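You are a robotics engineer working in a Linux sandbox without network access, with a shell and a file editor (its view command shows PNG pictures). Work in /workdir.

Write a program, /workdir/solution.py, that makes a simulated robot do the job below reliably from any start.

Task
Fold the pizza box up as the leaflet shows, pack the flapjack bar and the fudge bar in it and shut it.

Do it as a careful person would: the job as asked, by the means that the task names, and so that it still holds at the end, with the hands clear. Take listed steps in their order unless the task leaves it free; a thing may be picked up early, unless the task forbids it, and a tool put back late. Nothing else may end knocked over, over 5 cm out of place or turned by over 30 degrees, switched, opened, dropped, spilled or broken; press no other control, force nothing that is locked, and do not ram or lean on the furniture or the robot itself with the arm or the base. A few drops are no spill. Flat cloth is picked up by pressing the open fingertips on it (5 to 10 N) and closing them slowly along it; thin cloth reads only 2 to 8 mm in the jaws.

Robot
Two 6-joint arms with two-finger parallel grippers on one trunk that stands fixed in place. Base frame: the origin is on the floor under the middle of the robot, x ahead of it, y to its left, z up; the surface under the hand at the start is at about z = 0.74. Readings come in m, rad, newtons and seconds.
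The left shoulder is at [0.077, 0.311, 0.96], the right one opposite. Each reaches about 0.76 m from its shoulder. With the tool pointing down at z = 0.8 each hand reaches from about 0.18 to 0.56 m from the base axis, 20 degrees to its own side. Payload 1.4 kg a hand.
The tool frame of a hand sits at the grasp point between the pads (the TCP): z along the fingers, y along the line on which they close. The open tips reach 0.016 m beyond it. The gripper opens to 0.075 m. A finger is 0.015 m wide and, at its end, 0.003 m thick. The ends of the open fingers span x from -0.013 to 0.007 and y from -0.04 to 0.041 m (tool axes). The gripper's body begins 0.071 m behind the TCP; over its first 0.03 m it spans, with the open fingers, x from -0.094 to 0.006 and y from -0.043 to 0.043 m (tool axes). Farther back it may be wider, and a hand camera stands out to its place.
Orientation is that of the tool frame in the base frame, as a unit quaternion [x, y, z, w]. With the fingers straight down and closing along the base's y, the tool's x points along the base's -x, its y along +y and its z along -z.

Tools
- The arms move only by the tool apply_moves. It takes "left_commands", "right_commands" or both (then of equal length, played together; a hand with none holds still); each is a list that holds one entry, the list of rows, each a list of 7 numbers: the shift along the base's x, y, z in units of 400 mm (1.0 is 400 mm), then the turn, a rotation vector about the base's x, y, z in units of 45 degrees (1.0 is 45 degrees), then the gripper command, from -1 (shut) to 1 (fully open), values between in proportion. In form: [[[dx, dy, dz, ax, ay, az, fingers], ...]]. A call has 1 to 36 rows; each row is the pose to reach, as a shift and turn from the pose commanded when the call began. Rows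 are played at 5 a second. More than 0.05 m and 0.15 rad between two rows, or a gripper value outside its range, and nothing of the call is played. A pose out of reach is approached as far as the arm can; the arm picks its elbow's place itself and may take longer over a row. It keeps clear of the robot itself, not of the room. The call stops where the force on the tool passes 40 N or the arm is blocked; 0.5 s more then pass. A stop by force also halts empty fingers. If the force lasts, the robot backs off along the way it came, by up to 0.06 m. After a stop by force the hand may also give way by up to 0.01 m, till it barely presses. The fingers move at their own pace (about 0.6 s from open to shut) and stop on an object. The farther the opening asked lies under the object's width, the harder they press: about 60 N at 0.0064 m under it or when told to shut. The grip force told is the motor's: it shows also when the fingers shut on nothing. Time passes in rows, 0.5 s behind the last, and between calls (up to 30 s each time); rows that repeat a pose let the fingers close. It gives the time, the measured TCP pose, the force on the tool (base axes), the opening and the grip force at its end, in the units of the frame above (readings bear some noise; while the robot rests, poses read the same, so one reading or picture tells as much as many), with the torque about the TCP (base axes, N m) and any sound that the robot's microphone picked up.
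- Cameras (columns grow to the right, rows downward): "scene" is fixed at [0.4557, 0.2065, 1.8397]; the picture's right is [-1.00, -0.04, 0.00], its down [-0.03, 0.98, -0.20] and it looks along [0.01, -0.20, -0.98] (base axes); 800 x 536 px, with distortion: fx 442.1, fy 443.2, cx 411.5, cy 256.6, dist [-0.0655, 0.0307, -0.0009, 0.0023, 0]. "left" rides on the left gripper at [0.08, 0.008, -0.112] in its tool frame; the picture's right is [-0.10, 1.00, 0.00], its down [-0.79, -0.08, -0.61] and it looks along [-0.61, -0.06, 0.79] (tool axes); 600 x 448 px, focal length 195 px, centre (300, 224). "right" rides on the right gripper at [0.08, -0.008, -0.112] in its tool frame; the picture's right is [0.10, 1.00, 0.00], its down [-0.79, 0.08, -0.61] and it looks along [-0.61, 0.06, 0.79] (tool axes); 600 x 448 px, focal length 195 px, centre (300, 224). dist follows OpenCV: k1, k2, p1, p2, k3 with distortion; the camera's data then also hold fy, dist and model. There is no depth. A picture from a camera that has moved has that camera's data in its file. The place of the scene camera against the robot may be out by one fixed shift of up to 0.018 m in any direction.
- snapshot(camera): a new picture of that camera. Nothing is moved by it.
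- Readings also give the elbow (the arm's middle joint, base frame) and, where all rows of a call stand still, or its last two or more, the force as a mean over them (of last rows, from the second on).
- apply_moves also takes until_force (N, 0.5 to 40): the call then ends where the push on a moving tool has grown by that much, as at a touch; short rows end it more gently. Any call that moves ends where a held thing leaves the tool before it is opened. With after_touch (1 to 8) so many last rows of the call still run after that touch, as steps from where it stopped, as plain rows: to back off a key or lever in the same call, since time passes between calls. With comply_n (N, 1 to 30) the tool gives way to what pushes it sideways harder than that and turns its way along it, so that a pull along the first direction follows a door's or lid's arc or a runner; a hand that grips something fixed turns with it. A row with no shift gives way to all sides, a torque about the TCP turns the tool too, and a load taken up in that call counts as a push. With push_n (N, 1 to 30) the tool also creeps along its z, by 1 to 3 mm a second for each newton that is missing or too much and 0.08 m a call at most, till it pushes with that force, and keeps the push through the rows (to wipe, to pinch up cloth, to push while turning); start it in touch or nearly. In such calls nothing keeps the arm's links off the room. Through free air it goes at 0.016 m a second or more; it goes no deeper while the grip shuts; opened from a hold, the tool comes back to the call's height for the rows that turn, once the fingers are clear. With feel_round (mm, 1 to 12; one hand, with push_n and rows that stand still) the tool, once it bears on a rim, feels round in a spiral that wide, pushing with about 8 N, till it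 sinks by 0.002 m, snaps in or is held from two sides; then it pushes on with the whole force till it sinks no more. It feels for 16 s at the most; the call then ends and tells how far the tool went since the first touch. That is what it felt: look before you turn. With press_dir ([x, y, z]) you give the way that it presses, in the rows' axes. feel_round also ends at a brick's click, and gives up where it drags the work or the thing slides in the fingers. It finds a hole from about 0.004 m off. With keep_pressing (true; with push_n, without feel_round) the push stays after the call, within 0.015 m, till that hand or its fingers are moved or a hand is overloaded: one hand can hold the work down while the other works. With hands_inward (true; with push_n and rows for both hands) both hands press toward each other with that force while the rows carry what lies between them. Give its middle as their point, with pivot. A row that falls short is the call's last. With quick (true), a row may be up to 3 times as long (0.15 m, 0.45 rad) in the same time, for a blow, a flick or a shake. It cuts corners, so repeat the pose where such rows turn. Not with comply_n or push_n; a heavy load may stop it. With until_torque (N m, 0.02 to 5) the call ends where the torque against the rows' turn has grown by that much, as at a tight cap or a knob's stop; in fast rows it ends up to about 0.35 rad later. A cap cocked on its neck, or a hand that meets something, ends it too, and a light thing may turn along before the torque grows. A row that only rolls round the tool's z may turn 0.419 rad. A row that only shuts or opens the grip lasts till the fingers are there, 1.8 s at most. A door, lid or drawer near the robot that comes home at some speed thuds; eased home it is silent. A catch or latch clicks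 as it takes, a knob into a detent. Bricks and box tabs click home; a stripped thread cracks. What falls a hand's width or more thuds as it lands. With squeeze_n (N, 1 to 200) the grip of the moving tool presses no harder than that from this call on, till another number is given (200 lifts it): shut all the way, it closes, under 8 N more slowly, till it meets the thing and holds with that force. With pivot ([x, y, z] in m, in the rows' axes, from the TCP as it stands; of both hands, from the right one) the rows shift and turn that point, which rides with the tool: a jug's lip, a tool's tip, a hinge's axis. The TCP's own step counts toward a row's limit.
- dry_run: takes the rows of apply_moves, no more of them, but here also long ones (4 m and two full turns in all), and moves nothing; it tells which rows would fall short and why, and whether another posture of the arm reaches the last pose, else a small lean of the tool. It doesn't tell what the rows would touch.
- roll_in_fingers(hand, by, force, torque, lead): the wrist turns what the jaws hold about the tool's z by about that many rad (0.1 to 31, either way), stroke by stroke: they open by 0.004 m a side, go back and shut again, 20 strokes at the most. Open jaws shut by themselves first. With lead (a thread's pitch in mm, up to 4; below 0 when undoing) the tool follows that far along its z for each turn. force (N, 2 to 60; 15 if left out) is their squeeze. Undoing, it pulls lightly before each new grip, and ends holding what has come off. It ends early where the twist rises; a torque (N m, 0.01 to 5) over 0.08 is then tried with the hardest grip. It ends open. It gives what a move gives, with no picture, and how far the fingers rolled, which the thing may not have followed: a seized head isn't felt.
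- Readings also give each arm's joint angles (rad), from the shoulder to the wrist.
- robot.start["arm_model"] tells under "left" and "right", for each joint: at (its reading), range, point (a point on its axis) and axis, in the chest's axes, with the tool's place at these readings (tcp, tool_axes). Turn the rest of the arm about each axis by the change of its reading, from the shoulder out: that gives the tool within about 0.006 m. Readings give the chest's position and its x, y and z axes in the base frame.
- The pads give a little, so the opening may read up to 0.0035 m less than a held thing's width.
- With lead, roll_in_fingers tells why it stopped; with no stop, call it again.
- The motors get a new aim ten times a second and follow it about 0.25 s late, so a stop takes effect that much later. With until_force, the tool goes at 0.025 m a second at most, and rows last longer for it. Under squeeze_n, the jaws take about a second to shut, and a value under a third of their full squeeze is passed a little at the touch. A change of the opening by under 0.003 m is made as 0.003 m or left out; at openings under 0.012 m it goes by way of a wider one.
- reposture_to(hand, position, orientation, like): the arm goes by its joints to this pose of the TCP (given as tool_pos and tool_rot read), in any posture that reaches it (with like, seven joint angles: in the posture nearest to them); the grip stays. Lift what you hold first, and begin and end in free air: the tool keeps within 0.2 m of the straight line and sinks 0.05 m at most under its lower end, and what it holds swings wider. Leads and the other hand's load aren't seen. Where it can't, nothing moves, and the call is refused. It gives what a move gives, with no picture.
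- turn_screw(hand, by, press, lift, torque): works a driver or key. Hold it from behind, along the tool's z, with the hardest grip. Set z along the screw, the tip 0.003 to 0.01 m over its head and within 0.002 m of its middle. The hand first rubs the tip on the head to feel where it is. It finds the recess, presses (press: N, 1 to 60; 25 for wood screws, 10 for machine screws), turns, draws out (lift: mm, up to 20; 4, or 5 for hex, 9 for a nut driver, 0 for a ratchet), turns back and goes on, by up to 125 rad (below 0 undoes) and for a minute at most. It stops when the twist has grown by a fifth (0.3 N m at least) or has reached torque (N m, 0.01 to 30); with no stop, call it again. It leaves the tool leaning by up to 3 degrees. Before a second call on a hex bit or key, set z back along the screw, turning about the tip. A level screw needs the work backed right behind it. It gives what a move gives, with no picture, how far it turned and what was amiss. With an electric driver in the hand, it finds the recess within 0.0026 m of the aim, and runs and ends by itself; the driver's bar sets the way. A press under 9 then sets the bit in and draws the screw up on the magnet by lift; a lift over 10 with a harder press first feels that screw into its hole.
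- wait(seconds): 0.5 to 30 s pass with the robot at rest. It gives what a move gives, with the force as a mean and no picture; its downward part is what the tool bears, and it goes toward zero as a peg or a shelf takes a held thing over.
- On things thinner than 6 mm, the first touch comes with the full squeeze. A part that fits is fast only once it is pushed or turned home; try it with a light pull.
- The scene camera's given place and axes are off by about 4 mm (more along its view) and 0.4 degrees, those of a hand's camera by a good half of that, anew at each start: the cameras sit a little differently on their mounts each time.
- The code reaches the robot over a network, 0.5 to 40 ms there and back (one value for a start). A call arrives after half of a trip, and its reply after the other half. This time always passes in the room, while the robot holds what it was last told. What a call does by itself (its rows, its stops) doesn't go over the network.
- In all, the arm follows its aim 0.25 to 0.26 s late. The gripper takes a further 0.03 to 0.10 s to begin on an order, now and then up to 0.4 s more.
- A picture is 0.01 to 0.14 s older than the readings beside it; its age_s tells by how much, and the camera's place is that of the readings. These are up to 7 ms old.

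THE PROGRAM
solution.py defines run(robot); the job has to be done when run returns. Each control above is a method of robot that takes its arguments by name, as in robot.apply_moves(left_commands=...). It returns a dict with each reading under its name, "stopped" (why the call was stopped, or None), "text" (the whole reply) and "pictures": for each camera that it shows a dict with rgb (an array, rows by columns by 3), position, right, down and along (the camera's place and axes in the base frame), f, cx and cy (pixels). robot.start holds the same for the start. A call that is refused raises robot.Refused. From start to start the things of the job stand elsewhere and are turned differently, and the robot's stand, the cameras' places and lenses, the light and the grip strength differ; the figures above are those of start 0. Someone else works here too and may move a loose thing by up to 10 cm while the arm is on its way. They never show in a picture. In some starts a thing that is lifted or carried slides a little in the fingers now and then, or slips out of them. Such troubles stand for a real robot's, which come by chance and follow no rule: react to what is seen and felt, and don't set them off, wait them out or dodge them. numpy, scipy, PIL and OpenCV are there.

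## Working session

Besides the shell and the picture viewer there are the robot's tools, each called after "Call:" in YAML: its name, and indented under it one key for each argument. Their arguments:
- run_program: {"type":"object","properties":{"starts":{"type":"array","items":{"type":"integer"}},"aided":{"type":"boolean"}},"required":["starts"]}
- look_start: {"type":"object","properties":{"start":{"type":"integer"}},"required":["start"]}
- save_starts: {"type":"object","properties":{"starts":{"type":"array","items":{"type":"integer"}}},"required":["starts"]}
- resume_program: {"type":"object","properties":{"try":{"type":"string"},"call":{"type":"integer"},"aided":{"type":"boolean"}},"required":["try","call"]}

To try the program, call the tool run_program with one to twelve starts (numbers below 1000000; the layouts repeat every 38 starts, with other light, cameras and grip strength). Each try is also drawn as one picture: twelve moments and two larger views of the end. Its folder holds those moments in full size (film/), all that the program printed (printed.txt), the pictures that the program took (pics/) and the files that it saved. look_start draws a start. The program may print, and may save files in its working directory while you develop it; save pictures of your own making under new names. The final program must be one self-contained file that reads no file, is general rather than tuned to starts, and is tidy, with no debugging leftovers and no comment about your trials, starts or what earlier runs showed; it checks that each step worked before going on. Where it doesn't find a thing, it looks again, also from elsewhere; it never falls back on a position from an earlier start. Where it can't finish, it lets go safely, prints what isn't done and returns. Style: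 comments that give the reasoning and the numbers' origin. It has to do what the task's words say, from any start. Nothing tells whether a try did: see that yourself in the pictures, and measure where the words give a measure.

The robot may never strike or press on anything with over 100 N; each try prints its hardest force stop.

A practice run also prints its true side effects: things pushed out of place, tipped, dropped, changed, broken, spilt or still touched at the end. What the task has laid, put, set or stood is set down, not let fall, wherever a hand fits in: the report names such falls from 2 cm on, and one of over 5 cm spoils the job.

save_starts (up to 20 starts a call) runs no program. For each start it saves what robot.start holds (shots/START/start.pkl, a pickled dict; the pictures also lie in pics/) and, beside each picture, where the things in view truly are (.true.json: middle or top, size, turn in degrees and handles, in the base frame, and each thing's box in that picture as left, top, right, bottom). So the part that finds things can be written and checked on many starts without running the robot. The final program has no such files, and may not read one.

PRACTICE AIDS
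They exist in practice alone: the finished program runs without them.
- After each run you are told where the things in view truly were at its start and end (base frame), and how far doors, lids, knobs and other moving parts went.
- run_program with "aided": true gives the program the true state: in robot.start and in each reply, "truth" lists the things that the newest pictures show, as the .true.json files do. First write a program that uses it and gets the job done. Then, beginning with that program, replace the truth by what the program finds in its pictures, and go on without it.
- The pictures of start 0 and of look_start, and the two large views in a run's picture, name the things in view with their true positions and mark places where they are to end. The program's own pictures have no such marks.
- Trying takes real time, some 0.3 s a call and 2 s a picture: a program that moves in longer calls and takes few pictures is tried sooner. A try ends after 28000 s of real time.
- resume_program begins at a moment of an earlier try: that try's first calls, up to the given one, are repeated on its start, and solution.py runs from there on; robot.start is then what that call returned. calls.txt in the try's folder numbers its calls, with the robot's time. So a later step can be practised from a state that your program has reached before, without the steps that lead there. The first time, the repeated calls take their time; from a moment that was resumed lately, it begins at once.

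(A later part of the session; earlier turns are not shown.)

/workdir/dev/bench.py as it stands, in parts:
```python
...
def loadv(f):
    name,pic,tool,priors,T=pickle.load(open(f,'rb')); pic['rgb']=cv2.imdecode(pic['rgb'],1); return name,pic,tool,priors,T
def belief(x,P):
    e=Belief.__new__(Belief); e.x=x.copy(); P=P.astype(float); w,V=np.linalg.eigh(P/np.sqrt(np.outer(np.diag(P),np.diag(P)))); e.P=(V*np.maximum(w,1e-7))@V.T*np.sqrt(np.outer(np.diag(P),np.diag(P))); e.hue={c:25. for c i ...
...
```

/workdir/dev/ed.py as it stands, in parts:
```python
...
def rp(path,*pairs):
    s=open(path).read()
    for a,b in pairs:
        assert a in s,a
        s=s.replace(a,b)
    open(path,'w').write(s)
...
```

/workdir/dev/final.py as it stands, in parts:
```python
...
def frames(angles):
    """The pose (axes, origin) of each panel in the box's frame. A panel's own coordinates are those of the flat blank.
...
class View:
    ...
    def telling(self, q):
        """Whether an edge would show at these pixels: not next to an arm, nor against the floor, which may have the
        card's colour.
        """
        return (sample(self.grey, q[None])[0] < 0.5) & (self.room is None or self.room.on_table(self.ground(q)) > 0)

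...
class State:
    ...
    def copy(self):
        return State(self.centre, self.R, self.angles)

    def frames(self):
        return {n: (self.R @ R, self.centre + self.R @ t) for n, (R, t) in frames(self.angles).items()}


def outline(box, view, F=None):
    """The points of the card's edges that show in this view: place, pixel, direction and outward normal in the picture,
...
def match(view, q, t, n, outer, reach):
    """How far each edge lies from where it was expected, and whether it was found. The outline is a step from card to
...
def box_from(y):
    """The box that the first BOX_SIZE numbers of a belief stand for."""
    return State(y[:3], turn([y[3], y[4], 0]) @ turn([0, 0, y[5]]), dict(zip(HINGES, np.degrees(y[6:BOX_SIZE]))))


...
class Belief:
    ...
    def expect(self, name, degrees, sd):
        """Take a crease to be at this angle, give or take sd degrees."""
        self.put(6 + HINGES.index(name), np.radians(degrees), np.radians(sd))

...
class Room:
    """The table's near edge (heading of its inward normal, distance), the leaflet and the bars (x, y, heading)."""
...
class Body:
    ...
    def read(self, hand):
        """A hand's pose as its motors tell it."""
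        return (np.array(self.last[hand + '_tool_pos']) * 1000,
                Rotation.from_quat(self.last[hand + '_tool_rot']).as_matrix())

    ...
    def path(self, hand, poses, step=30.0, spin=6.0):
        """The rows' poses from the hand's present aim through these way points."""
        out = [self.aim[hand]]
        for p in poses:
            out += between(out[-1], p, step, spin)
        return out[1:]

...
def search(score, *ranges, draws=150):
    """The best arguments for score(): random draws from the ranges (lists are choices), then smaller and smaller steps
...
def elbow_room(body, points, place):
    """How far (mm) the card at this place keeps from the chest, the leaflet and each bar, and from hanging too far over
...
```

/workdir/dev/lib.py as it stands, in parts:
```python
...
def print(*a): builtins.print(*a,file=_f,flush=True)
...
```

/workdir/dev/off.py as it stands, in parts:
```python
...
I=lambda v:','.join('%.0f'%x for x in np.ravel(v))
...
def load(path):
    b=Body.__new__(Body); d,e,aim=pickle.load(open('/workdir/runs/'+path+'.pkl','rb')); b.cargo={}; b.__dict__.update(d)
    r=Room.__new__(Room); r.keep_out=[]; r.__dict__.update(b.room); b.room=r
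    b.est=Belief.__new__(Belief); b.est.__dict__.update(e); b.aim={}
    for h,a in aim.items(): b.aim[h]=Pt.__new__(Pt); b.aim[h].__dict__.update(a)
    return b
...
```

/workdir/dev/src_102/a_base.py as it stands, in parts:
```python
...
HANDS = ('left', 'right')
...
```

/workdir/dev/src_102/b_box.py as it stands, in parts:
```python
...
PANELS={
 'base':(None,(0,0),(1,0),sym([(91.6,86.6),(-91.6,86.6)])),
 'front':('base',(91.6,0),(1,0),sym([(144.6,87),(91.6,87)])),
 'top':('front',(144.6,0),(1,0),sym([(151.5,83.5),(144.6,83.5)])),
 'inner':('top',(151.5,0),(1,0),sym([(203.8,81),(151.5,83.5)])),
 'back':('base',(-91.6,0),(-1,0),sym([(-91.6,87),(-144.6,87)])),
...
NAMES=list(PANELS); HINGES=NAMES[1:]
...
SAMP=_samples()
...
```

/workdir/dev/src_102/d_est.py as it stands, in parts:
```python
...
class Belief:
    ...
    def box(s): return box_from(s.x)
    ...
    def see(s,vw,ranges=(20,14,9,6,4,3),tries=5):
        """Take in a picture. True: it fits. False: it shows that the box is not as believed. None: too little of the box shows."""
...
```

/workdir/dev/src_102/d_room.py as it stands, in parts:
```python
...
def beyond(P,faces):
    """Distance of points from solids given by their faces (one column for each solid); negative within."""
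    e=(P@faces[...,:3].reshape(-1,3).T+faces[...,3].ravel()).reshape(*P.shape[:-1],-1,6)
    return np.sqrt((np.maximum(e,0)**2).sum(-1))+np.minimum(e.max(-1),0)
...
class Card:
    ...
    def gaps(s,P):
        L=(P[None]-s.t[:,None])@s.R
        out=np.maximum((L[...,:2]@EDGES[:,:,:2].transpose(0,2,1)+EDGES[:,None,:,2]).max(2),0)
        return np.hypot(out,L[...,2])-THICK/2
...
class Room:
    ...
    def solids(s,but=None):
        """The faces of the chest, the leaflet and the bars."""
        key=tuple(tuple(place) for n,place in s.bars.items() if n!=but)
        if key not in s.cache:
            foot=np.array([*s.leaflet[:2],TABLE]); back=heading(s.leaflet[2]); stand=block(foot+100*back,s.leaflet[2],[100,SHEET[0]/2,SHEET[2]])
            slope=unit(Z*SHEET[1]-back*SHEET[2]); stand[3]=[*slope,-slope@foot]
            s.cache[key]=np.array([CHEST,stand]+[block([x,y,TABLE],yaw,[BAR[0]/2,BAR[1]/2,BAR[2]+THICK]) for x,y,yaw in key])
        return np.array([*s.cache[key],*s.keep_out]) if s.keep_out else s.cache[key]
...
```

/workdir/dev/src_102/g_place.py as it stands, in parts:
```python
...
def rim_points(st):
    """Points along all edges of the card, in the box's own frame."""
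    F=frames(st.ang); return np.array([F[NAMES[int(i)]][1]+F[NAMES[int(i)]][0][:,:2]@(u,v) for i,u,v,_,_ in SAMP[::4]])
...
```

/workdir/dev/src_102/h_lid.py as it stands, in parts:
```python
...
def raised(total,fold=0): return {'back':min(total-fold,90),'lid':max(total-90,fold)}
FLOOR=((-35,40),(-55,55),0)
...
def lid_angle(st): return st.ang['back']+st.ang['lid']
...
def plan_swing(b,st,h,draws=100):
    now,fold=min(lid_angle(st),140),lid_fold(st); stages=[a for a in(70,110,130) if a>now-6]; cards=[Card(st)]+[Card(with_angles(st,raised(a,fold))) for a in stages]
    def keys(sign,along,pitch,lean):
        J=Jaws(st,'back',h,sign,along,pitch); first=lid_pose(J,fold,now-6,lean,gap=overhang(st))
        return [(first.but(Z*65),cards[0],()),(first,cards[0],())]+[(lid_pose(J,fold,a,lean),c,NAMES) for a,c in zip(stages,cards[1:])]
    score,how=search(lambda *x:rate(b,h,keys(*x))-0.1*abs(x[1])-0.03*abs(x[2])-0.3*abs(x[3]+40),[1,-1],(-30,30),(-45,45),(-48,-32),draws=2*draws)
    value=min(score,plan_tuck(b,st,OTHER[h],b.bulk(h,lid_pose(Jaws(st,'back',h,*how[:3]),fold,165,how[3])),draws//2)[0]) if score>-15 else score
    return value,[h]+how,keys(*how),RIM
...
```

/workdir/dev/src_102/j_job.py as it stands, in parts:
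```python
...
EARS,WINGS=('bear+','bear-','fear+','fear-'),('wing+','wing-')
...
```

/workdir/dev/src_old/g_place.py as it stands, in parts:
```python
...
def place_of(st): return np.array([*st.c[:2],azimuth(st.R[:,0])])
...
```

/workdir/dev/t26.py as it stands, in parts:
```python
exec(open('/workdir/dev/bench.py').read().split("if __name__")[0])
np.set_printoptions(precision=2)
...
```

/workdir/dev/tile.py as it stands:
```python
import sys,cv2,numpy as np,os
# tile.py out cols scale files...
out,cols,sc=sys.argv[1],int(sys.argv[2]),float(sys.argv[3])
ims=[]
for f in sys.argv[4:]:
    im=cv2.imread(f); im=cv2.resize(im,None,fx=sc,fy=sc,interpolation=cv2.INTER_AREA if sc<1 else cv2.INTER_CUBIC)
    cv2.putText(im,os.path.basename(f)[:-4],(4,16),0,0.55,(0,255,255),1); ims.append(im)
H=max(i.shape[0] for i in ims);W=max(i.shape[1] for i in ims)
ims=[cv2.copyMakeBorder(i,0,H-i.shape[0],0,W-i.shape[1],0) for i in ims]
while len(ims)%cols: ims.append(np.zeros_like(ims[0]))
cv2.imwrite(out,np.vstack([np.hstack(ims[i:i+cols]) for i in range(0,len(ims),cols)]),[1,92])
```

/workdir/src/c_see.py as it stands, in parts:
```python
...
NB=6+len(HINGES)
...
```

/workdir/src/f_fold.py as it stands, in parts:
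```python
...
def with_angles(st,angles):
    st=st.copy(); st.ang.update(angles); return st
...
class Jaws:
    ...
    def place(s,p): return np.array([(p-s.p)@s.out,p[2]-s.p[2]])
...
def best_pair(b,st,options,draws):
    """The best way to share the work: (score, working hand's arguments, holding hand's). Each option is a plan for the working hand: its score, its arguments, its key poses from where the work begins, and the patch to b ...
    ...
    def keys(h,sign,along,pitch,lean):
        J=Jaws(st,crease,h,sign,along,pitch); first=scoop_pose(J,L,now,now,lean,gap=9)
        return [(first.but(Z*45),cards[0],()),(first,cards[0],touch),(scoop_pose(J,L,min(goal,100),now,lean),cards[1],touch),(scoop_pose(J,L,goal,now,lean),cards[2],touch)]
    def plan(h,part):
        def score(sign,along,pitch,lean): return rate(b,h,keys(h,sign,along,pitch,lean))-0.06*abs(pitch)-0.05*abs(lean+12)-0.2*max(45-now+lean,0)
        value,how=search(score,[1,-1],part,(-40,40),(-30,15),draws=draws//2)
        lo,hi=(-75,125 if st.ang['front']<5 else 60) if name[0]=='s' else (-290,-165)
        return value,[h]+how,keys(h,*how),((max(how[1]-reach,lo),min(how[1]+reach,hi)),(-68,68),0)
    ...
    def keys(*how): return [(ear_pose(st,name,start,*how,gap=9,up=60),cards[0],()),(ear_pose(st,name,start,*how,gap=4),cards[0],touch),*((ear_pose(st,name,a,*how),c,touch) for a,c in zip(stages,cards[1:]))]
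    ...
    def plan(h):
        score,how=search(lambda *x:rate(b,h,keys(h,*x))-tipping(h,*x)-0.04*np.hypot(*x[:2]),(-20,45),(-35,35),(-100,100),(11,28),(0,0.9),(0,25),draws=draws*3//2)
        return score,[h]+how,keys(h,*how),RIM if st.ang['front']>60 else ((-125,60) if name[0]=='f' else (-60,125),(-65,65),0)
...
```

```bash
cd /workdir; sed -n 1,79p src/d_est.py | cut -c1-330; grep -n "^def scan" -A14 src/c_see.py | cut -c1-300; cat dev/off.py | cut -c1-260; cat runs/103_start94/pics/169_right.json
```

```text
ARM={'left':NB,'right':NB+28}; SCENE=NB+56
def arm_pose(h,q,e):
    p0,R0,pts,ax=forward(h,q); qq=q+e[:6]; qq[1:5]+=e[18:22]*weight_torque(pts,ax,R0)
    p,R,_,_=forward(h,qq); Rb=turn(e[15:18])
    return Rb@(p-pts[0])+pts[0]+e[12:15]+e[22:25]-p0,turn(e[25:28])@Rb@R@R0.T
LOCAL=np.array([0.9]*3+[0.004]*3)
class Belief:
    def __init__(s,start):
        arm=np.r_[[0.004,0.008,0.008,0.05,0.04,0.04],[2]*3,[0.005]*3,[25,25,6],[0.008,0.012,0.003],[0.002,0.002,0.007,0.009],LOCAL]
        s.x=np.zeros(SCENE+6); s.x[2]=TABLE
        s.P=np.diag(np.r_[[30,30,0.2,0.001,0.001,0.1],[0.002]*len(HINGES),arm,arm,[10,10,10,0.007,0.007,0.007]]**2)
        s.free=np.ones(len(HINGES),bool)
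        for h in HANDS:
            o=ARM[h]; s.x[o+18:o+22]=[0.002,0.001,0.013,0.02]; s.x[o+16]=-0.012; s.x[o+1]=-0.008
            q=np.delete(start[h+'_joint angles'],2)
            s.update(lambda x:arm_pose(h,q,x[o:o+28])[0],range(o,o+28),np.zeros(3),[4,4,4])
    def jac(s,f,cols):
        y=f(s.x); H=np.zeros((len(y),len(s.x)))
        for i in cols:
            x=s.x.copy(); x[i]+=1e-4; H[:,i]=(f(x)-y)/1e-4
        return y,H
    def update(s,f,cols,value,sd):
        y,H=s.jac(f,cols); S=H@s.P@H.T+np.diag(np.square(sd)); K=s.P@H.T@np.linalg.inv(S)
        s.x=s.x+K@(value-y); s.P=s.P-K@S@K.T
    def box(s): return box_from(s.x)
    def loosen(s,place=0,yaw=0,creases=0):
        """Allow for a slide of the box and for a change in the creases that have been folded."""
        i=np.r_[0,1,5,6:NB]; s.P[i,i]+=np.r_[place,place,np.radians(yaw),np.radians(creases)*s.free*(abs(s.x[6:NB])>0.05)]**2
    def locate(s,place,sd):
        for i,value,spread in((0,place[0],sd),(1,place[1],sd),(5,np.radians(place[2]),sd/150)): s.put(i,value,spread)
    def doubt(s,name): i=6+HINGES.index(name); return np.degrees(np.sqrt(s.P[i,i]))
    def put(s,i,value,sd): s.x[i]=value; s.P[i,:]=0; s.P[:,i]=0; s.P[i,i]=sd*sd
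    def expect(s,name,deg,sd): s.put(6+HINGES.index(name),np.radians(deg),np.radians(sd))
    def fix(s,angles):
        for name,deg in angles.items(): s.expect(name,deg,0.7); s.free[HINGES.index(name)]=False
    def moved(s,h,amount):
        i=np.arange(ARM[h]+22,ARM[h]+28); k=np.exp(-amount)
        s.x[i]*=k; s.P[i,:]*=k; s.P[:,i]*=k; s.P[i,i]+=(1-k*k)*LOCAL**2
    def true(s,h,p,R,x=None):
        x=s.x if x is None else x
        dp,dR=arm_pose(h,inverse(h,p,R),x[ARM[h]:ARM[h]+28]); return p+dp,dR@R
    def joints(s,h,p,R,rounds=3):
        q=inverse(h,p,R)
        for _ in range(rounds):
            dp,dR=arm_pose(h,q,s.x[ARM[h]:ARM[h]+28]); q=inverse(h,p-dp,dR.T@R)
        return q
    def camera(s,name,pic,tool,x):
        p,R=cam_of(pic); p=p*1000
        if name=='scene': return p+x[SCENE:SCENE+3],turn(x[SCENE+3:])@R
        tp,tR=s.true(name,*tool,x); o=ARM[name]; M=tR@turn(x[o+9:o+12])@tool[1].T
        return tp+tR@x[o+6:o+9]+M@(p-tool[0]),M@R
    def view(s,name,pic,tool):
        vw=View(pic,name,tool); vw.p,vw.R=s.camera(name,pic,tool,s.x); return vw
    def see(s,vw,ranges=(20,14,9,6,4,3),tries=5):
        """Take in a picture. True: it fits. False: it shows that the box is not as believed. None: too little of the box shows."""
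        name=vw.name; p0,R0=s.camera(name,vw.pic,vw.tool,s.x); pivot=p0 if name=='scene' else s.true(name,*vw.tool)[0]
        def f(x):
            p,R=s.camera(name,vw.pic,vw.tool,x); D=R@R0.T
            return np.r_[x[:NB],p+D@(pivot-p0)-pivot,(D[2,1]-D[1,2])/2,(D[0,2]-D[2,0])/2,(D[1,0]-D[0,1])/2]
        y0,H=s.jac(f,range(SCENE,SCENE+6) if name=='scene' else range(ARM[name],ARM[name]+28)); H[:NB,:NB]=np.eye(NB)
        C=H@s.P@H.T+np.diag(np.r_[np.zeros(NB),[0.2]*3,[0.0007]*3]**2)+np.eye(NB+6)*1e-12
        unsure=[i for i in range(6,NB) if C[i,i]>np.radians(3.5)**2]; spread={}
        def refine(y):
            y,Cp=fit(vw,y0,C,p0,R0,pivot,ranges[-2:],y)
            for i in unsure: y[i],spread[i]=scan(vw,y,i,y0[i],np.sqrt(C[i,i]))
            return fit(vw,y0,C,p0,R0,pivot,ranges[-3:],y) if unsure else (y,Cp)
        y,Cp=refine(fit(vw,y0,C,p0,R0,pivot,ranges[:-2])[0])
        if vw.share<0.72:
            first=best=(vw.score,y); L=np.linalg.cholesky(C); dice=np.random.default_rng(0)
            for _ in range(tries):
                start=y0+L@dice.normal(size=len(y0)); start[6:NB]=first[1][6:NB]; y,_=fit(vw,y0,C,p0,R0,pivot,ranges,start)
                if vw.score>best[0]: best=(vw.score,y)
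                if vw.share>0.75: break
            y,Cp=fit(vw,y0,C,p0,R0,pivot,ranges[-2:],best[1]) if best is first else refine(best[1])
        if vw.count<14 or vw.share<0.52: return False if vw.miss>16 else None
        K=s.P@H.T@np.linalg.inv(C); s.x=s.x+K@(y-y0); P=s.P-K@(C-Cp)@K.T; s.P=(P+P.T)/2
        for i in unsure:
            if spread[i]>np.radians(3.5): s.put(i,s.x[i],spread[i])
        return True
144:def scan(vw,y,i,mean,sd):
145-    """The angle of crease i that fits the picture best, the rest being as in y, and how far off other angles lie that fit about as well."""
146-    angles=np.arange(max(mean-2.8*sd,-1.0),min(mean+2.8*sd,2.4),0.045); scores=-1.25*((angles-mean)/sd)**2; y=y.copy()
147-    for k,angle in enumerate(angles):
148-        y[i]=angle; E,q,t,n,idx,sil,ppm=outline(box_from(y),vw)
149-        if len(q)<3: continue
150-        d,good=match(vw,q,t,n,sil,3); hit=good&(abs(d)<2); shows=hit|vw.telling(q+n*2)
151-        scores[k]+=(np.where(sil,np.where(hit,1,-1),np.where(hit,0.7,-0.4))*ppm)[shows].sum()
152-    best=angles[scores.argmax()]; w=np.exp((scores-scores.max())/2.5)
153-    return best,np.sqrt(w@(angles-best)**2/w.sum())
import pickle,glob,json,sys,time
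exec(''.join(open(f).read() for f in sorted(glob.glob('/workdir/src/[a-y]_*.py'))))
np.set_printoptions(suppress=True,linewidth=200,precision=1)
I=lambda v:','.join('%.0f'%x for x in np.ravel(v))
log=lambda *a:None
LAY=pickle.load(open('/workdir/dev/layouts.pkl','rb')); LAY[14]['edge']=(0,175); LAY[29]['edge']=(-45,172); LAY[34]['edge']=(-45,122); LAY[27]['edge']=(-45,125)
class R0: pass
def body(k):
    r=R0(); r.start=pickle.load(open(f'/workdir/shots/{k}/start.pkl','rb')); b=Body(r); L=LAY[k]; b.room=Room(L['edge'],L['leaf'],dict(L['bars']))
    b.est.x[:2]=L['box'][:2]; b.est.x[5]=np.radians(L['box'][2]); b.aim={h:rest_pose(h) for h in HANDS}; return b
def fmt(r): return '%.0f:'%r[0]+','.join(x[0] if isinstance(x,str) else I(x) for x in r[1])
def at(place,ang={}): return State([*place[:2],TABLE],rot(Z,place[2]),ang)
def load(path):
    b=Body.__new__(Body); d,e,aim=pickle.load(open('/workdir/runs/'+path+'.pkl','rb')); b.cargo={}; b.__dict__.update(d)
    r=Room.__new__(Room); r.keep_out=[]; r.__dict__.update(b.room); b.room=r
    b.est=Belief.__new__(Belief); b.est.__dict__.update(e); b.aim={}
    for h,a in aim.items(): b.aim[h]=Pt.__new__(Pt); b.aim[h].__dict__.update(a)
    return b
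def why(b,h,pt,card,touch=None,other=None,bar=None):
    "what limits a pose"
    q=inverse(h,pt.tcp,pt.R); P=arm_balls(h,q,pt.w); q=b.est.joints(h,pt.tcp,pt.R); m=150*(np.minimum(q-Q_LOW,Q_HIGH-q)-[0.05,0.05,0,0.1,0.15,0.1])
    out={'j%d'%(m.argmin()+1):m.min(),'elbow':150*(2.45-q[2]),'reach':2*(502-stretch(q))}
    gaps=card.gaps(P)-CARD_MARGIN; table=P[:,2]-TABLE-RADII-10*~SOFT
    if touch is not None:
        for n in touch: gaps[NAMES.index(n),SOFT]=np.inf
        table[DEPTH<25]=np.inf
    i,j=np.unravel_index(gaps.argmin(),gaps.shape); out['%s@%d'%(NAMES[i],DEPTH[j])]=gaps.min(); out['table@%d'%DEPTH[table.argmin()]]=table.min()
    solid=(beyond(P,b.room.solids(bar))-RADII[:,None]).min(0)-[14,20,6,6][:len(b.room.solids(bar))]; out[['chest','leaf','bar','bar'][solid.argmin()]]=solid.min()
    if other is not None: out['other']=min(apart(P,other)-6,apart(arm_balls(h,q+pressing(h,q,pt),pt.w),other)-10)
    if np.linalg.norm(pt.f)>5: out['lag']=500*(MOST_LAG-abs(pressing(h,q,pt)[1]))
    return ' '.join('%s:%.0f'%(k,v) for k,v in sorted(out.items(),key=lambda f:f[1])[:2])
{"position": [0.314, -0.2565, 0.9562], "right": [-0.4272, 0.8786, 0.2131], "down": [0.7776, 0.2367, 0.5825], "along": [0.4614, 0.4146, -0.7844], "f": 195.0, "cx": 300.0, "cy": 224.0, "age_s": 0.038}
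```

```bash
cd /workdir; P=runs/103_start94/pics; grep -n snapshot runs/103_start94/calls.txt | awk '{printf "%s ", $1}' | sed 's/[0-9]*://g'; echo; ls $P | grep png | tr '\n' ' ' | sed 's/.png//g'; grep -v "apply_moves\|snapshot\|wait" runs/103_start94/calls.txt | head; python3 dev/tile.py view/a.jpg 4 0.66 $P/169_right.png $P/214_right.png $P/222_right.png $P/226_right.png $P/229_right.png $P/231_right.png $P/233_right.png $P/238_right.png $P/242_left.png $P/250_left.png $P/252_left.png $P/257_right.png
```

```text
3 4 5 7 9 12 14 16 18 26 28 30 41 43 45 56 58 60 66 68 74 77 83 86 91 93 99 101 107 113 115 119 125 129 133 141 145 150 153 158 167 170 172 177 181 189 192 195 197 199 203 207 214 216 220 225 227 231 238 241 243 245 252 254 258 263 268 270 275 277 280 282 287 289 295 298 302 307 311 315 333 346 349 355 357 360 364 375 377 379 381 385 387 391 396 401 404 408 414 419 422 426 430 434 439 446 449 451 453 455 459 465 467 473 478 480 484 492 496 500 508 512 517 520 525 530 533 537 548 552 560 564 566 575 579 581 585 595 611 613 
000_left 000_right 000_scene 003_scene 004_left 005_right 008_left 011_left 015_right 018_right 020_scene 023_left 032_left 035_scene 038_left 051_left 054_scene 057_left 070_left 072_scene 074_right 082_right 085_right 092_right 096_left 103_left 107_right 113_right 115_right 122_right 124_right 131_right 138_right 140_right 145_left 152_left 156_left 160_right 169_right 174_left 179_left 183_right 188_left 198_left 202_left 204_left 209_left 214_right 222_right 226_right 229_right 231_right 233_right 238_right 242_left 250_left 252_left 257_right 262_right 264_right 269_left 276_left 279_left 281_left 284_left 291_left 293_left 297_left 303_left 308_left 310_left 316_left 318_left 321_left 323_left 328_left 330_left 337_left 340_right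 344_left 349_left 354_right 358_left 377_right 390_left 393_right 400_right 402_right 405_left 409_right 421_right 423_right 425_right 427_right 431_right 433_right 438_right 443_left 448_left 451_right 455_right 462_right 467_right 470_left 474_right 479_right 483_left 488_right 495_right 498_right 500_right 503_right 505_right 509_right 515_right 517_right 523_right 528_right 531_right 535_left 543_left 547_left 551_right 559_right 564_left 569_left 572_right 577_right 582_right 585_left 589_right 601_right 605_left 613_left 617_left 619_left 629_left 633_left 635_left 639_right 649_left 666_right 668_right 168 400.8 s reposture_to
395 948.5 s reposture_to
```

View /workdir/view/a.jpg

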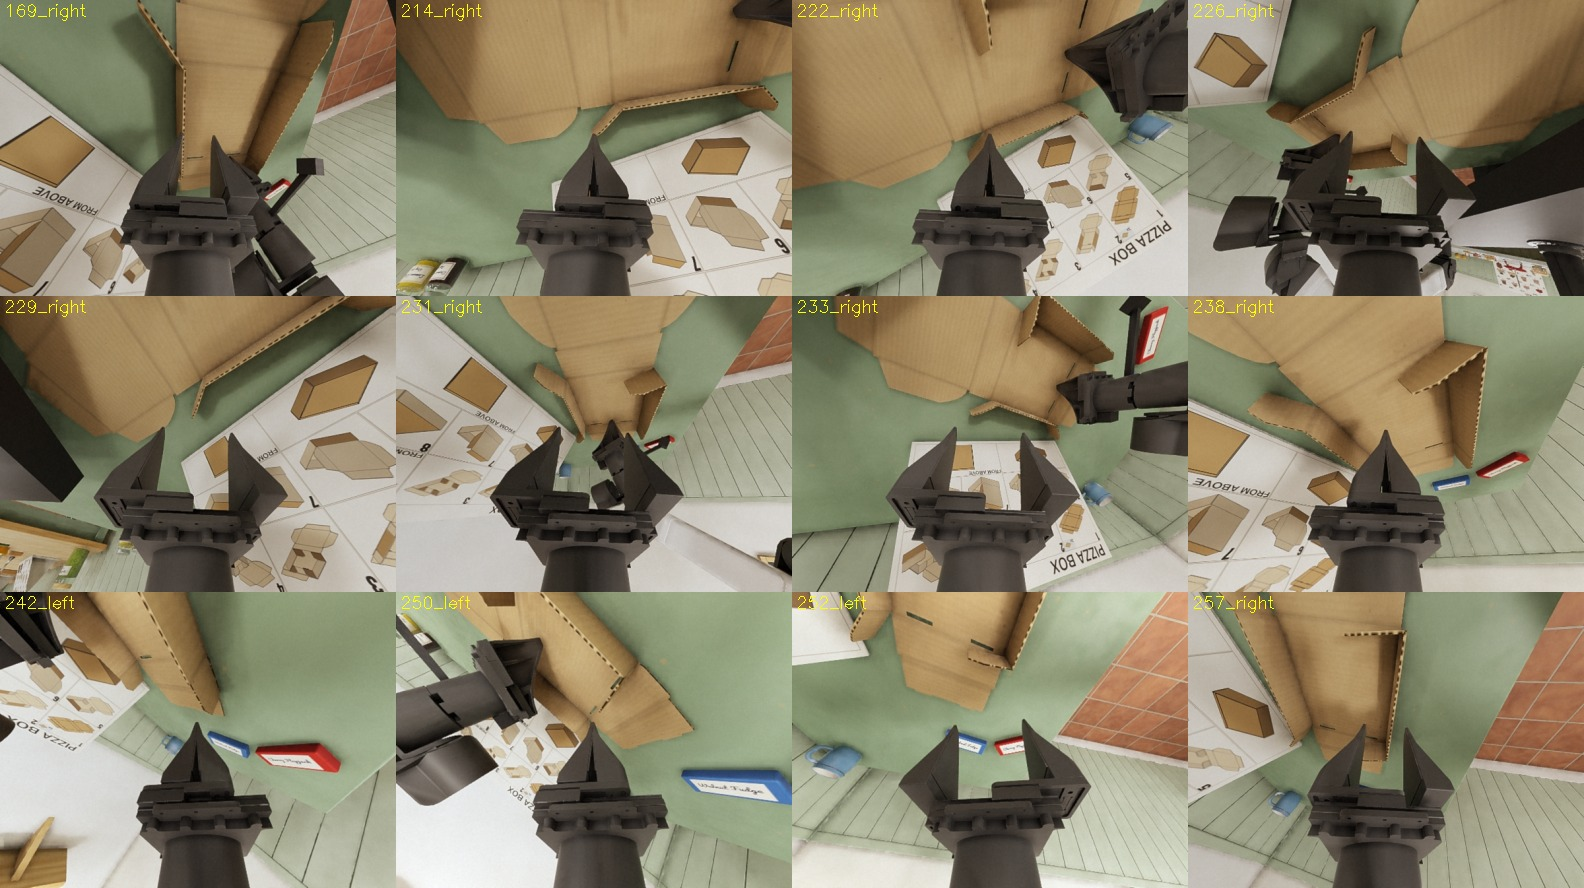

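```bash
cd /workdir; cat > dev/t66.py <<'EOF'
exec(open('/workdir/dev/off.py').read())
import re,os
for d in sorted(glob.glob('/workdir/runs/09[3-9]_*')+glob.glob('/workdir/runs/10[0-4]_*')):
    if not os.path.exists(d+'/out.txt'): continue
    t=open(d+'/out.txt').read()
    for blk in re.split(r'\n(?=@\d)',t)[1:]:
        m=re.search(r'#(fold the back|raise the lid|shut the lid)',blk)
        if not m: continue
        n=int(blk[1:].split()[0])
        try: b=load('%s/ck_%d'%(os.path.basename(d),n))
        except Exception as e: continue
        st=b.est.box(); gaps=[]
        for a in range(10 if m[1][0]!='s' else 30,181 if m[1][0]=='s' else 95,10):
            s2=with_angles(st,raised(a)); P=rim_points(s2)@s2.R.T+s2.c
            F=s2.frames(); idx=SAMP[:,0].astype(int); P=np.array([F[NAMES[i]][1]+F[NAMES[i]][0][:,:2]@x[1:3] for i,x in zip(idx,SAMP) if NAMES[i] in('lid','flap','wing+','wing-')])
            gaps.append(beyond(P,b.room.solids())[:,:2].min(0))
        g=np.min(gaps,0); slip='left the tool' in blk
        if slip and m[1][0]!='s' or g.min()<25: print(os.path.basename(d),n,m[1],I(place_of(st)),'chest,leaf',I(g),'SLIP' if slip else '', 'STUCK' if 'STUCK' in blk else '')
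EOF
python3 dev/t66.py; sed -n 44,81p src/g_place.py | cut -c1-330; sed -n 1,70p src/d_room.py | grep -n "def beyond\|def block\|def solids" -A4 | cut -c1-260; grep -n "def rate" -A7 src/f_fold.py | cut -c1-260; grep -n "def plan_shut" -A14 src/h_lid.py | cut -c1-300
```

```text
093_start57 33 shut the lid 374,-94,65 chest,leaf 16,55  
094_start16 2 fold the back 385,-149,69 chest,leaf 2,204  
095_start16 2 fold the back 385,-149,68 chest,leaf 2,204  
096_start51 28 fold the back 322,-49,82 chest,leaf -4,42  STUCK
096_start51 29 fold the back 320,-46,82 chest,leaf -6,46  STUCK
096_start51 31 fold the back 335,-78,75 chest,leaf -18,36  STUCK
096_start51 32 fold the back 332,-74,75 chest,leaf -19,39  STUCK
096_start60 25 fold the back 322,-47,76 chest,leaf -25,46 SLIP STUCK
096_start60 26 fold the back 320,-47,76 chest,leaf -25,46 SLIP STUCK
096_start60 27 fold the back 317,-45,77 chest,leaf -25,47  STUCK
096_start60 28 fold the back 319,-43,76 chest,leaf -24,47  STUCK
099_start70 23 fold the back 394,-119,60 chest,leaf -11,113 SLIP 
099_start70 24 fold the back 378,-142,62 chest,leaf -19,111  STUCK
099_start71 24 fold the back 389,-74,69 chest,leaf 6,30  
100_start76 27 fold the back 395,-91,68 chest,leaf 10,49  
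100_start78 24 fold the back 394,-76,68 chest,leaf 8,55  
100_start80 24 fold the back 380,-79,67 chest,leaf -8,46  
104_start88 27 fold the back 396,-101,57 chest,leaf -17,128 SLIP 
104_start88 28 fold the back 395,-103,57 chest,leaf -17,128 SLIP 
104_start88 29 fold the back 385,-123,58 chest,leaf -21,124 SLIP 
104_start88 30 fold the back 392,-155,56 chest,leaf -20,111  STUCK
104_start94 32 fold the back 382,-57,68 chest,leaf -2,38  
        st=b.est.box()
        if np.linalg.norm(way(place_of(st),goal)*[1,1,3])<20: return
        value,how,part=plan_shift(b,st,goal); h=how[1]; log('shift',I(place_of(st)),'->',I(goal),fmt((value,how)),how[0],part)
        if value<-8: raise Stuck('no hand can take the box by a wall')
        make_way(b,OTHER[h]); let_go(b,h); b.travel(h,wall_pose(st,*how,w=45,up=45))
        st=observe(b,h); here=place_of(st); change=way(here,goal)*part; grasp=wall_pose(st,*how); shut=grasp.but(w=0)
        b.go(h,wall_pose(st,*how,w=45,up=45),grasp,step=14,free=True); b.play({h:between(grasp,shut,4)+[shut]*3},squeeze_n=12); rep(b,h,'grasp')
        states=[placed(st,here+change*t) for t in np.linspace(0,1,int(np.linalg.norm(change*[1,1,4])/14)+2)]
        b.outcomes=({},); arrived=b.play({h:[wall_pose(s,*how,w=0,up=4) for s in states]+[wall_pose(states[-1],*how,w=0)]*2}); rep(b,h,'there')
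        end=states[-1] if arrived else min(states,key=lambda s:np.linalg.norm(wall_pose(s,*how).tcp-b.here(h).tcp))
        b.go(h,wall_pose(end,*how,w=30),wall_pose(end,*how,w=45,up=45),step=12,squeeze_n=200,again=1,carry_on=True)
        b.est.locate(place_of(end),7); review(b,h)
def rim_points(st):
    """Points along all edges of the card, in the box's own frame."""
    F=frames(st.ang); return np.array([F[NAMES[int(i)]][1]+F[NAMES[int(i)]][0][:,:2]@(u,v) for i,u,v,_,_ in SAMP[::4]])
def elbow_room(b,points,place):
    """How far (mm) the card at this place keeps from the chest, the leaflet and each bar, and from hanging too far over the table's edge."""
    P=points@rot(Z,place[2]).T+[*place[:2],TABLE]; solid=beyond(P,b.room.solids()).min(0); edge=b.room.on_table(P)
    return np.r_[solid-[10,20,10,10][:len(solid)],edge.min()+65,edge[points[:,0]>-95].min()+25]
def to_leaflet(b,st): return elbow_room(b,rim_points(st),place_of(st))[1]+20
def find_place(b,st,step,now):
    """A place to which the box can be slid and where the step has more room than `now`. The likeliest places are tried first."""
    here=place_of(st); points=rim_points(st); tight=np.minimum(elbow_room(b,points,here)-3,0); best=(now+4,None); tried=[]
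    places=PLACES if handles(st) else PLACES[PLACES[:,2]==60]*[1,1,0]+here*Z
    for place in places[np.argsort(step.unease(places)+(0.01 if handles(st) else 0.1)*np.linalg.norm((places-here)*[1,1,2],axis=1))]:
        if any(np.linalg.norm((place-p)*[1,1,2.5])<38 for p in tried+[here]) or elbow_room(b,points,place).min()<0: continue
        if any((elbow_room(b,points,here+way(here,place)*t)<tight).any() for t in(0.5,0.25,0.75,0.12,0.37,0.62,0.87)): continue
        tried.append(place); best=max(best,(step.plan(b,placed(st,place),70)[0],place),key=lambda f:f[0])
        if best[0]>=step.good+3*(len(tried)<5) and best[1] is not None or len(tried)>=16: break
    log('  places',len(tried),'best %.0f'%best[0])
    return best[1]
PLACES=np.stack(np.meshgrid(np.arange(320,581,15.),np.arange(-230,101,15.),np.arange(15,126,7.5)),-1).reshape(-1,3)
def unease(u,middle,spread):
    """Ranks places by how far the box's point `u` along its length, and its heading, are from the middle of a region where the planners find most room."""
    def rank(places):
        a=np.radians(places[:,2]); return (((places+u*np.c_[np.cos(a),np.sin(a),0*a]-middle)/spread)**2).sum(1)
    return rank
FOR_TRAY,FOR_BACK,FOR_WINGS,FOR_LID=unease(0,(415,-70,75),(45,110,40)),unease(-340,(355,-280,78),(45,70,18)),unease(-240,(365,-150,55),(40,70,28)),unease(0,(430,-50,90),(80,120,15))
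26:def block(centre,yaw,half):
27-    """The six faces of an upright block, as rows of outward normal and offset."""
28-    N=np.r_[rot(Z,yaw).T,-rot(Z,yaw).T]; return np.c_[N,-N@centre-np.r_[half,half]]
29:def beyond(P,faces):
30-    """Distance of points from solids given by their faces (one column for each solid); negative within."""
31-    e=(P@faces[...,:3].reshape(-1,3).T+faces[...,3].ravel()).reshape(*P.shape[:-1],-1,6)
32-    return np.sqrt((np.maximum(e,0)**2).sum(-1))+np.minimum(e.max(-1),0)
33-CHEST=block([0,0,829],0,[162,420,29])
--
55:    def solids(s,but=None):
56-        """The faces of the chest, the leaflet and the bars."""
57-        key=tuple(tuple(place) for n,place in s.bars.items() if n!=but)
58-        if key not in s.cache:
59-            foot=np.array([*s.leaflet[:2],TABLE]); back=heading(s.leaflet[2]); stand=block(foot+100*back,s.leaflet[2],[100,SHEET[0]/2,SHEET[2]])
25:def rate(b,h,keys,other=None):
26-    """The worth of a hand's key poses: their least clearance, which counts for little beyond 12 mm."""
27-    m=np.inf
28-    for pt,card,touch in keys:
29-        m=min(m,b.spare(h,pt,card,touch,other))
30-        if m<-15: return m
31-    return min(m,12)+0.1*min(m,40)
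32-# ---------------------------------------------------------------- folding a flap with one hand
88:def plan_shut(b,st,draws=100): return best_pair(b,st,[plan_swing(b,st,h,draws) for h in HANDS],draws)
89-TUCK_RISE=26
90-def tuck_pose(J,rise,flap,gap=0,push=0):
91-    """Shut fingers reach 15 mm below the flap's edge, while the lid stands `rise` degrees above level, but stay above the rim. The finger's flank is nearly upright, so its push doesn't draw the lid down."""
92-    edge=[-183.2,53]+arc(173,rise)+arc(45,rise-flap); up=max(edge[1]-15,np.interp(rise,[11,20],[60,66]))
93-    return J.pose(0,(edge[0]+4-0.18*max(edge[1]-up,0)+gap,up),-23,0,(-push,0))
94-def plan_tuck(b,st,h,other,draws=150):
95-    stages=((TUCK_RISE,st.ang['flap']),(TUCK_RISE,110),(11,101)); cards=[Card(with_angles(st,{**raised(180-e),'flap':a})) for e,a in stages]
96-    def score(sign,along,pitch):
97-        J=Jaws(st,'front',h,sign,along,pitch)
98-        keys=[(tuck_pose(J,*stages[0],gap=25),cards[0],())]+[(tuck_pose(J,*a),c,('flap','lid','top','inner','front')) for a,c in zip(stages,cards)]
99-        return rate(b,h,keys,other)-0.15*abs(along)-0.05*abs(pitch)
100-    return search(score,[1,-1],(-25,25),(-45,45),draws=draws)
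101-AJAR=({'back':(35,75),'lid':(25,70),'flap':(35,75)},{'back':(84,92),'lid':(65,86),'flap':(20,100)},{'back':(5,50),'lid':(-5,20),'flap':(35,75)},{'back':(10,40),'lid':(20,55),'flap':(35,75)})
102-LID=('back','lid','flap')
```

```bash
cd /workdir; cat > /tmp/edit.py <<'EOF'
exec(open('/workdir/dev/ed.py').read())
rp(H,("def plan_raise(b,st,lift,draws=100):\n",'''def with_swing(b,st,plan,low,high):
    """The plan, worth no more than the room that the lid itself has between these angles. Lying flat it fits under the chest's beam, but as it rises it would catch there.
    The card bears a brush, so the step is still tried where there is no better place."""
    P=np.concatenate([rim_points(with_angles(st,raised(a))) for a in np.arange(low,high,12)]); chest,leaflet=elbow_room(b,P,place_of(st))[:2]
    return (min(plan[0],max(min(chest,leaflet+17),-13)),*plan[1:])
def plan_raise(b,st,lift,draws=100):
'''),
("""        return value,[h,name]+how,keys(name,h,*how),FLOOR
    return best_pair(b,st,[plan(h) for h in HANDS],draws)""","""        return value,[h,name]+how,keys(name,h,*how),FLOOR
    return with_swing(b,st,best_pair(b,st,[plan(h) for h in HANDS],draws),8,lift.goal)"""),
("def plan_shut(b,st,draws=100): return best_pair(b,st,[plan_swing(b,st,h,draws) for h in HANDS],draws)","def plan_shut(b,st,draws=100): return with_swing(b,st,best_pair(b,st,[plan_swing(b,st,h,draws) for h in HANDS],draws),min(lid_angle(st),90),170)"))
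EOF
python3 /tmp/edit.py; cat dev/bench.py | cut -c1-260; grep -n "def best_pair" -A12 src/f_fold.py | cut -c1-260; grep -n "^def raised" -A2 src/h_lid.py | cut -c1-200; for r in 091 092 093 094 095 096 097 098 099 100 101 102 104; do echo $r $(ls runs/${r}_*/v*.pkl 2>/dev/null | wc -l) $(grep -l " true [0-9]" runs/${r}_*/out.txt 2>/dev/null| wc -l); done; df -h /workdir | tail -1
```

```text
# bench.py [glob..]: each saved picture with the prior it had
exec(open('/workdir/dev/off.py').read())
from multiprocessing import Pool
import os
exec(os.environ.get("SET",""))
def loadv(f):
    name,pic,tool,priors,T=pickle.load(open(f,'rb')); pic['rgb']=cv2.imdecode(pic['rgb'],1); return name,pic,tool,priors,T
def belief(x,P):
    e=Belief.__new__(Belief); e.x=x.copy(); P=P.astype(float); w,V=np.linalg.eigh(P/np.sqrt(np.outer(np.diag(P),np.diag(P)))); e.P=(V*np.maximum(w,1e-7))@V.T*np.sqrt(np.outer(np.diag(P),np.diag(P))); e.hue={c:25. for c in('left','right','scene')}; e.free=np.on
def draw(st,vw,sc=1):
    im=cv2.resize(vw.pic['rgb'][...,::-1],None,fx=sc,fy=sc); A=measure(st,vw,st.frames(),3)
    if A is None: return im
    E,q,n,idx,sil,ppm,d,good=A
    for qq,s,g in zip(q,sil,good): cv2.circle(im,tuple(int(x) for x in (qq+0.5)*sc),1,((255,0,0) if s else (255,255,0)) if g else (0,0,255),-1)
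    return im
def one(f):
    "the true angles with a known error as the prior: what does this picture alone say?"
    name,pic,tool,priors,T=loadv(f)
    if not T or not priors or name=='scene': return None
    x,P,a,k=priors[0]; e=belief(x,P); dice=np.random.default_rng(sum(map(ord,f)))
    if np.linalg.norm(way(place_of(e.box()),T[0])*[1,1,3])>25: e.locate(T[0],8)
    for n in HINGES:
        t=T[1].get(n,0); sd=5 if abs(t)>3 and n not in('top',) else 0.5
        e.expect(n,t+dice.normal()*sd*0.8,sd)
    e.loosen(place=3,yaw=1); vw=e.view(name,pic,tool); t0=time.process_time(); seen=e.see(vw,*a,**k); st=e.box()
    return f,seen,vw.share,vw.count,vw.miss,{n:(st.ang[n]-T[1].get(n,0),e.doubt(n)) for n in HINGES if abs(T[1].get(n,0))>3},time.process_time()-t0
if __name__=='__main__':
    fs=sorted(f for g in(sys.argv[1:] or['06[7-9]*']) for f in glob.glob('/workdir/runs/%s/v*.pkl'%g))
    R=[r for r in Pool(2).map(one,fs) if r]; pickle.dump(R,open('/tmp/bench.pkl','wb'))
    print(len(R),Counter(r[1] for r in R),'share',np.percentile([r[2]*100 for r in R],[2,5,10,25,50,90]),'cpu %.2f'%np.mean([r[6] for r in R]))
    print('FAIL',*[r[0][14:-4].replace('_start','_')+':%.2f'%r[2] for r in R if r[1] is False])
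    for kind in('side','fear','bear','wing','inner'):
        E=np.array([v for r in R if r[1] for n,v in r[5].items() if n.startswith(kind)]).reshape(-1,2)
        for lo,hi in((0,1.5),(1.5,3.5)):
            e=E[(E[:,1]>=lo)&(E[:,1]<hi),0]
            if len(e): print(kind,'sd<%.1f'%hi,len(e),'mean %.1f'%e.mean(),'abs',np.percentile(abs(e),[50,80,95,100]))
115:def best_pair(b,st,options,draws):
116-    """The best way to share the work: (score, working hand's arguments, holding hand's). Each option is a plan for the working hand: its score, its arguments, its key poses from where the work begins, and the patch to be held."""
117-    best=(-np.inf,None,None)
118-    for value,how,keys,patch in sorted(options,key=lambda f:-f[0]-2*(OTHER[f[1][0]] in b.holding)):
119-        if value<-15 and best[1] is None: best=(value,how,None)
120-        if value<max(best[0],-15) or best[0]>10: continue
121-        h=how[0]; q0,q1=(inverse(h,p.tcp,p.R) for p in(rest_pose(h),keys[0][0]))
122-        other=np.r_[b.bulk(h,*(k[0] for k in keys)),obstacle(*(arm_balls(h,q0+(q1-q0)*t,OPEN) for t in(0.4,0.7)))]
123-        held=plan_hold(b,st,OTHER[h],patch,list(dict.fromkeys(k[1] for k in keys)),other,draws)
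124-        best=max(best,(min(value,held[0]+3),how,held[1]),key=lambda f:f[0])
125-    return best
126-def let_go(b,h):
127-    if h not in b.holding: return
2:def raised(total,fold=0): return {'back':min(total-fold,90),'lid':max(total-90,fold)}
3-FLOOR=((-35,40),(-55,55),0)
4-def lay_pose(st,h,total,reach,v,*lean,press=0):
091 1243 12
092 0 0
093 1377 12
094 42 0
095 24 0
096 720 6
097 16 0
098 16 0
099 1354 0
100 1437 0
101 10 2
102 10 2
104 281 2
/dev/vda        252G   15G   67G  18% /
```

```bash
cd /workdir; cat > dev/t67.py <<'EOF'
# audit of creases: false alarms and detection
src=open('/workdir/dev/bench.py').read().split('def draw')[0]; exec(src)
LOOSE=EARS+WINGS+('flap',)
def edge_score(vw,y):
    E,q,t,n,idx,sil,ppm=outline(box_from(y),vw)
    if len(q)<3: return 0
    d,good=match(vw,q,t,n,sil,3); hit=good&(abs(d)<2); shows=hit|vw.telling(q+n*2)
    return (np.where(sil,np.where(hit,1,-1),np.where(hit,0.7,-0.4))*ppm)[shows].sum()
def audit(e,vw,names):
    out=[]; y=e.x[:NB].copy(); st=e.box(); E,q,t,n,idx,sil,ppm=outline(st,vw)
    d,good=match(vw,q,t,n,sil,3); hit=good&(abs(d)<2); miss=~hit&vw.telling(q+n*2)
    for name in names:
        own=idx==NAMES.index(name); m,h=ppm@(own&miss),ppm@(own&hit)
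        if m>max(4,h):
            i=6+HINGES.index(name); A=np.arange(-1.2,2.4,0.045); S=[]
            for a in A: z=y.copy(); z[i]=a; S.append(edge_score(vw,z))
            S=np.array(S); near=abs(A-y[i])<0.25; k=S.argmax(); z=y.copy(); z[i]=A[k]
            E2,q2,t2,n2,idx2,sil2,ppm2=outline(box_from(z),vw); d2,g2=match(vw,q2,t2,n2,sil2,3); hit2=g2&(abs(d2)<2); o2=idx2==NAMES.index(name)
            out.append((name,m,h,np.degrees(y[i]),np.degrees(A[k]),S[k]-S[near].max(),ppm2@(o2&hit2),ppm2@(o2&~hit2&vw.telling(q2+n2*2)),vw.share))
    return out
def one(f):
    name,pic,tool,priors,T=loadv(f)
    if not T or not priors or name=='scene': return []
    def view(e):
        vw=e.view(name,pic,tool); vw.grey=cv2.imdecode(pic['grey'],0).astype(np.float32)/255; vw.room=Room(pic['edge'],(900,-900,0),{}); return vw
    x,P,a,k=priors[0]; e=belief(x,P); vw=view(e); out=[]
    if not e.see(vw,*a,**k): return []
    names=[n for n in LOOSE if not(n[0:2]=='fe' and T[1].get('front',0)>60) and n in T[1]]
    out+=[('real',f,T[1][r[0]],*r) for r in audit(e,vw,names)]+[('n',f)]
    dice=np.random.default_rng(sum(map(ord,f))); ears=[n for n in names if n in EARS and T[1].get(PANELS[n][0],0)>60 and T[1].get('back',0)<10]
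    if ears and dice.random()<0.35:
        n=ears[dice.integers(len(ears))]; t=T[1][n]; e=belief(x,P); e.expect(n,(42 if dice.random()<0.5 else 90) if t<30 else t-(42 if dice.random()<0.5 else 90),2); vw=view(e)
        if e.see(vw,*a,**k): out+=[('inj',f,t,*r) for r in audit(e,vw,[n])]+[('m',f)]
    return out
if __name__=='__main__':
    cv2.setNumThreads(1)
    fs=sorted(f for g in sys.argv[1:] for f in glob.glob('/workdir/runs/%s/v*.pkl'%g))
    R=sum(Pool(2).map(one,fs,8),[]); pickle.dump(R,open('/tmp/audit.pkl','wb')); print(Counter(r[0] for r in R))
EOF
export OMP_NUM_THREADS=1 OPENBLAS_NUM_THREADS=1; time timeout 570 python3 dev/t67.py '096_*' '104_*'
```

```text
Counter({'n': 967, 'm': 323, 'real': 319, 'inj': 211})
real	4m40.191s
user	8m41.646s
sys	0m27.522s
```

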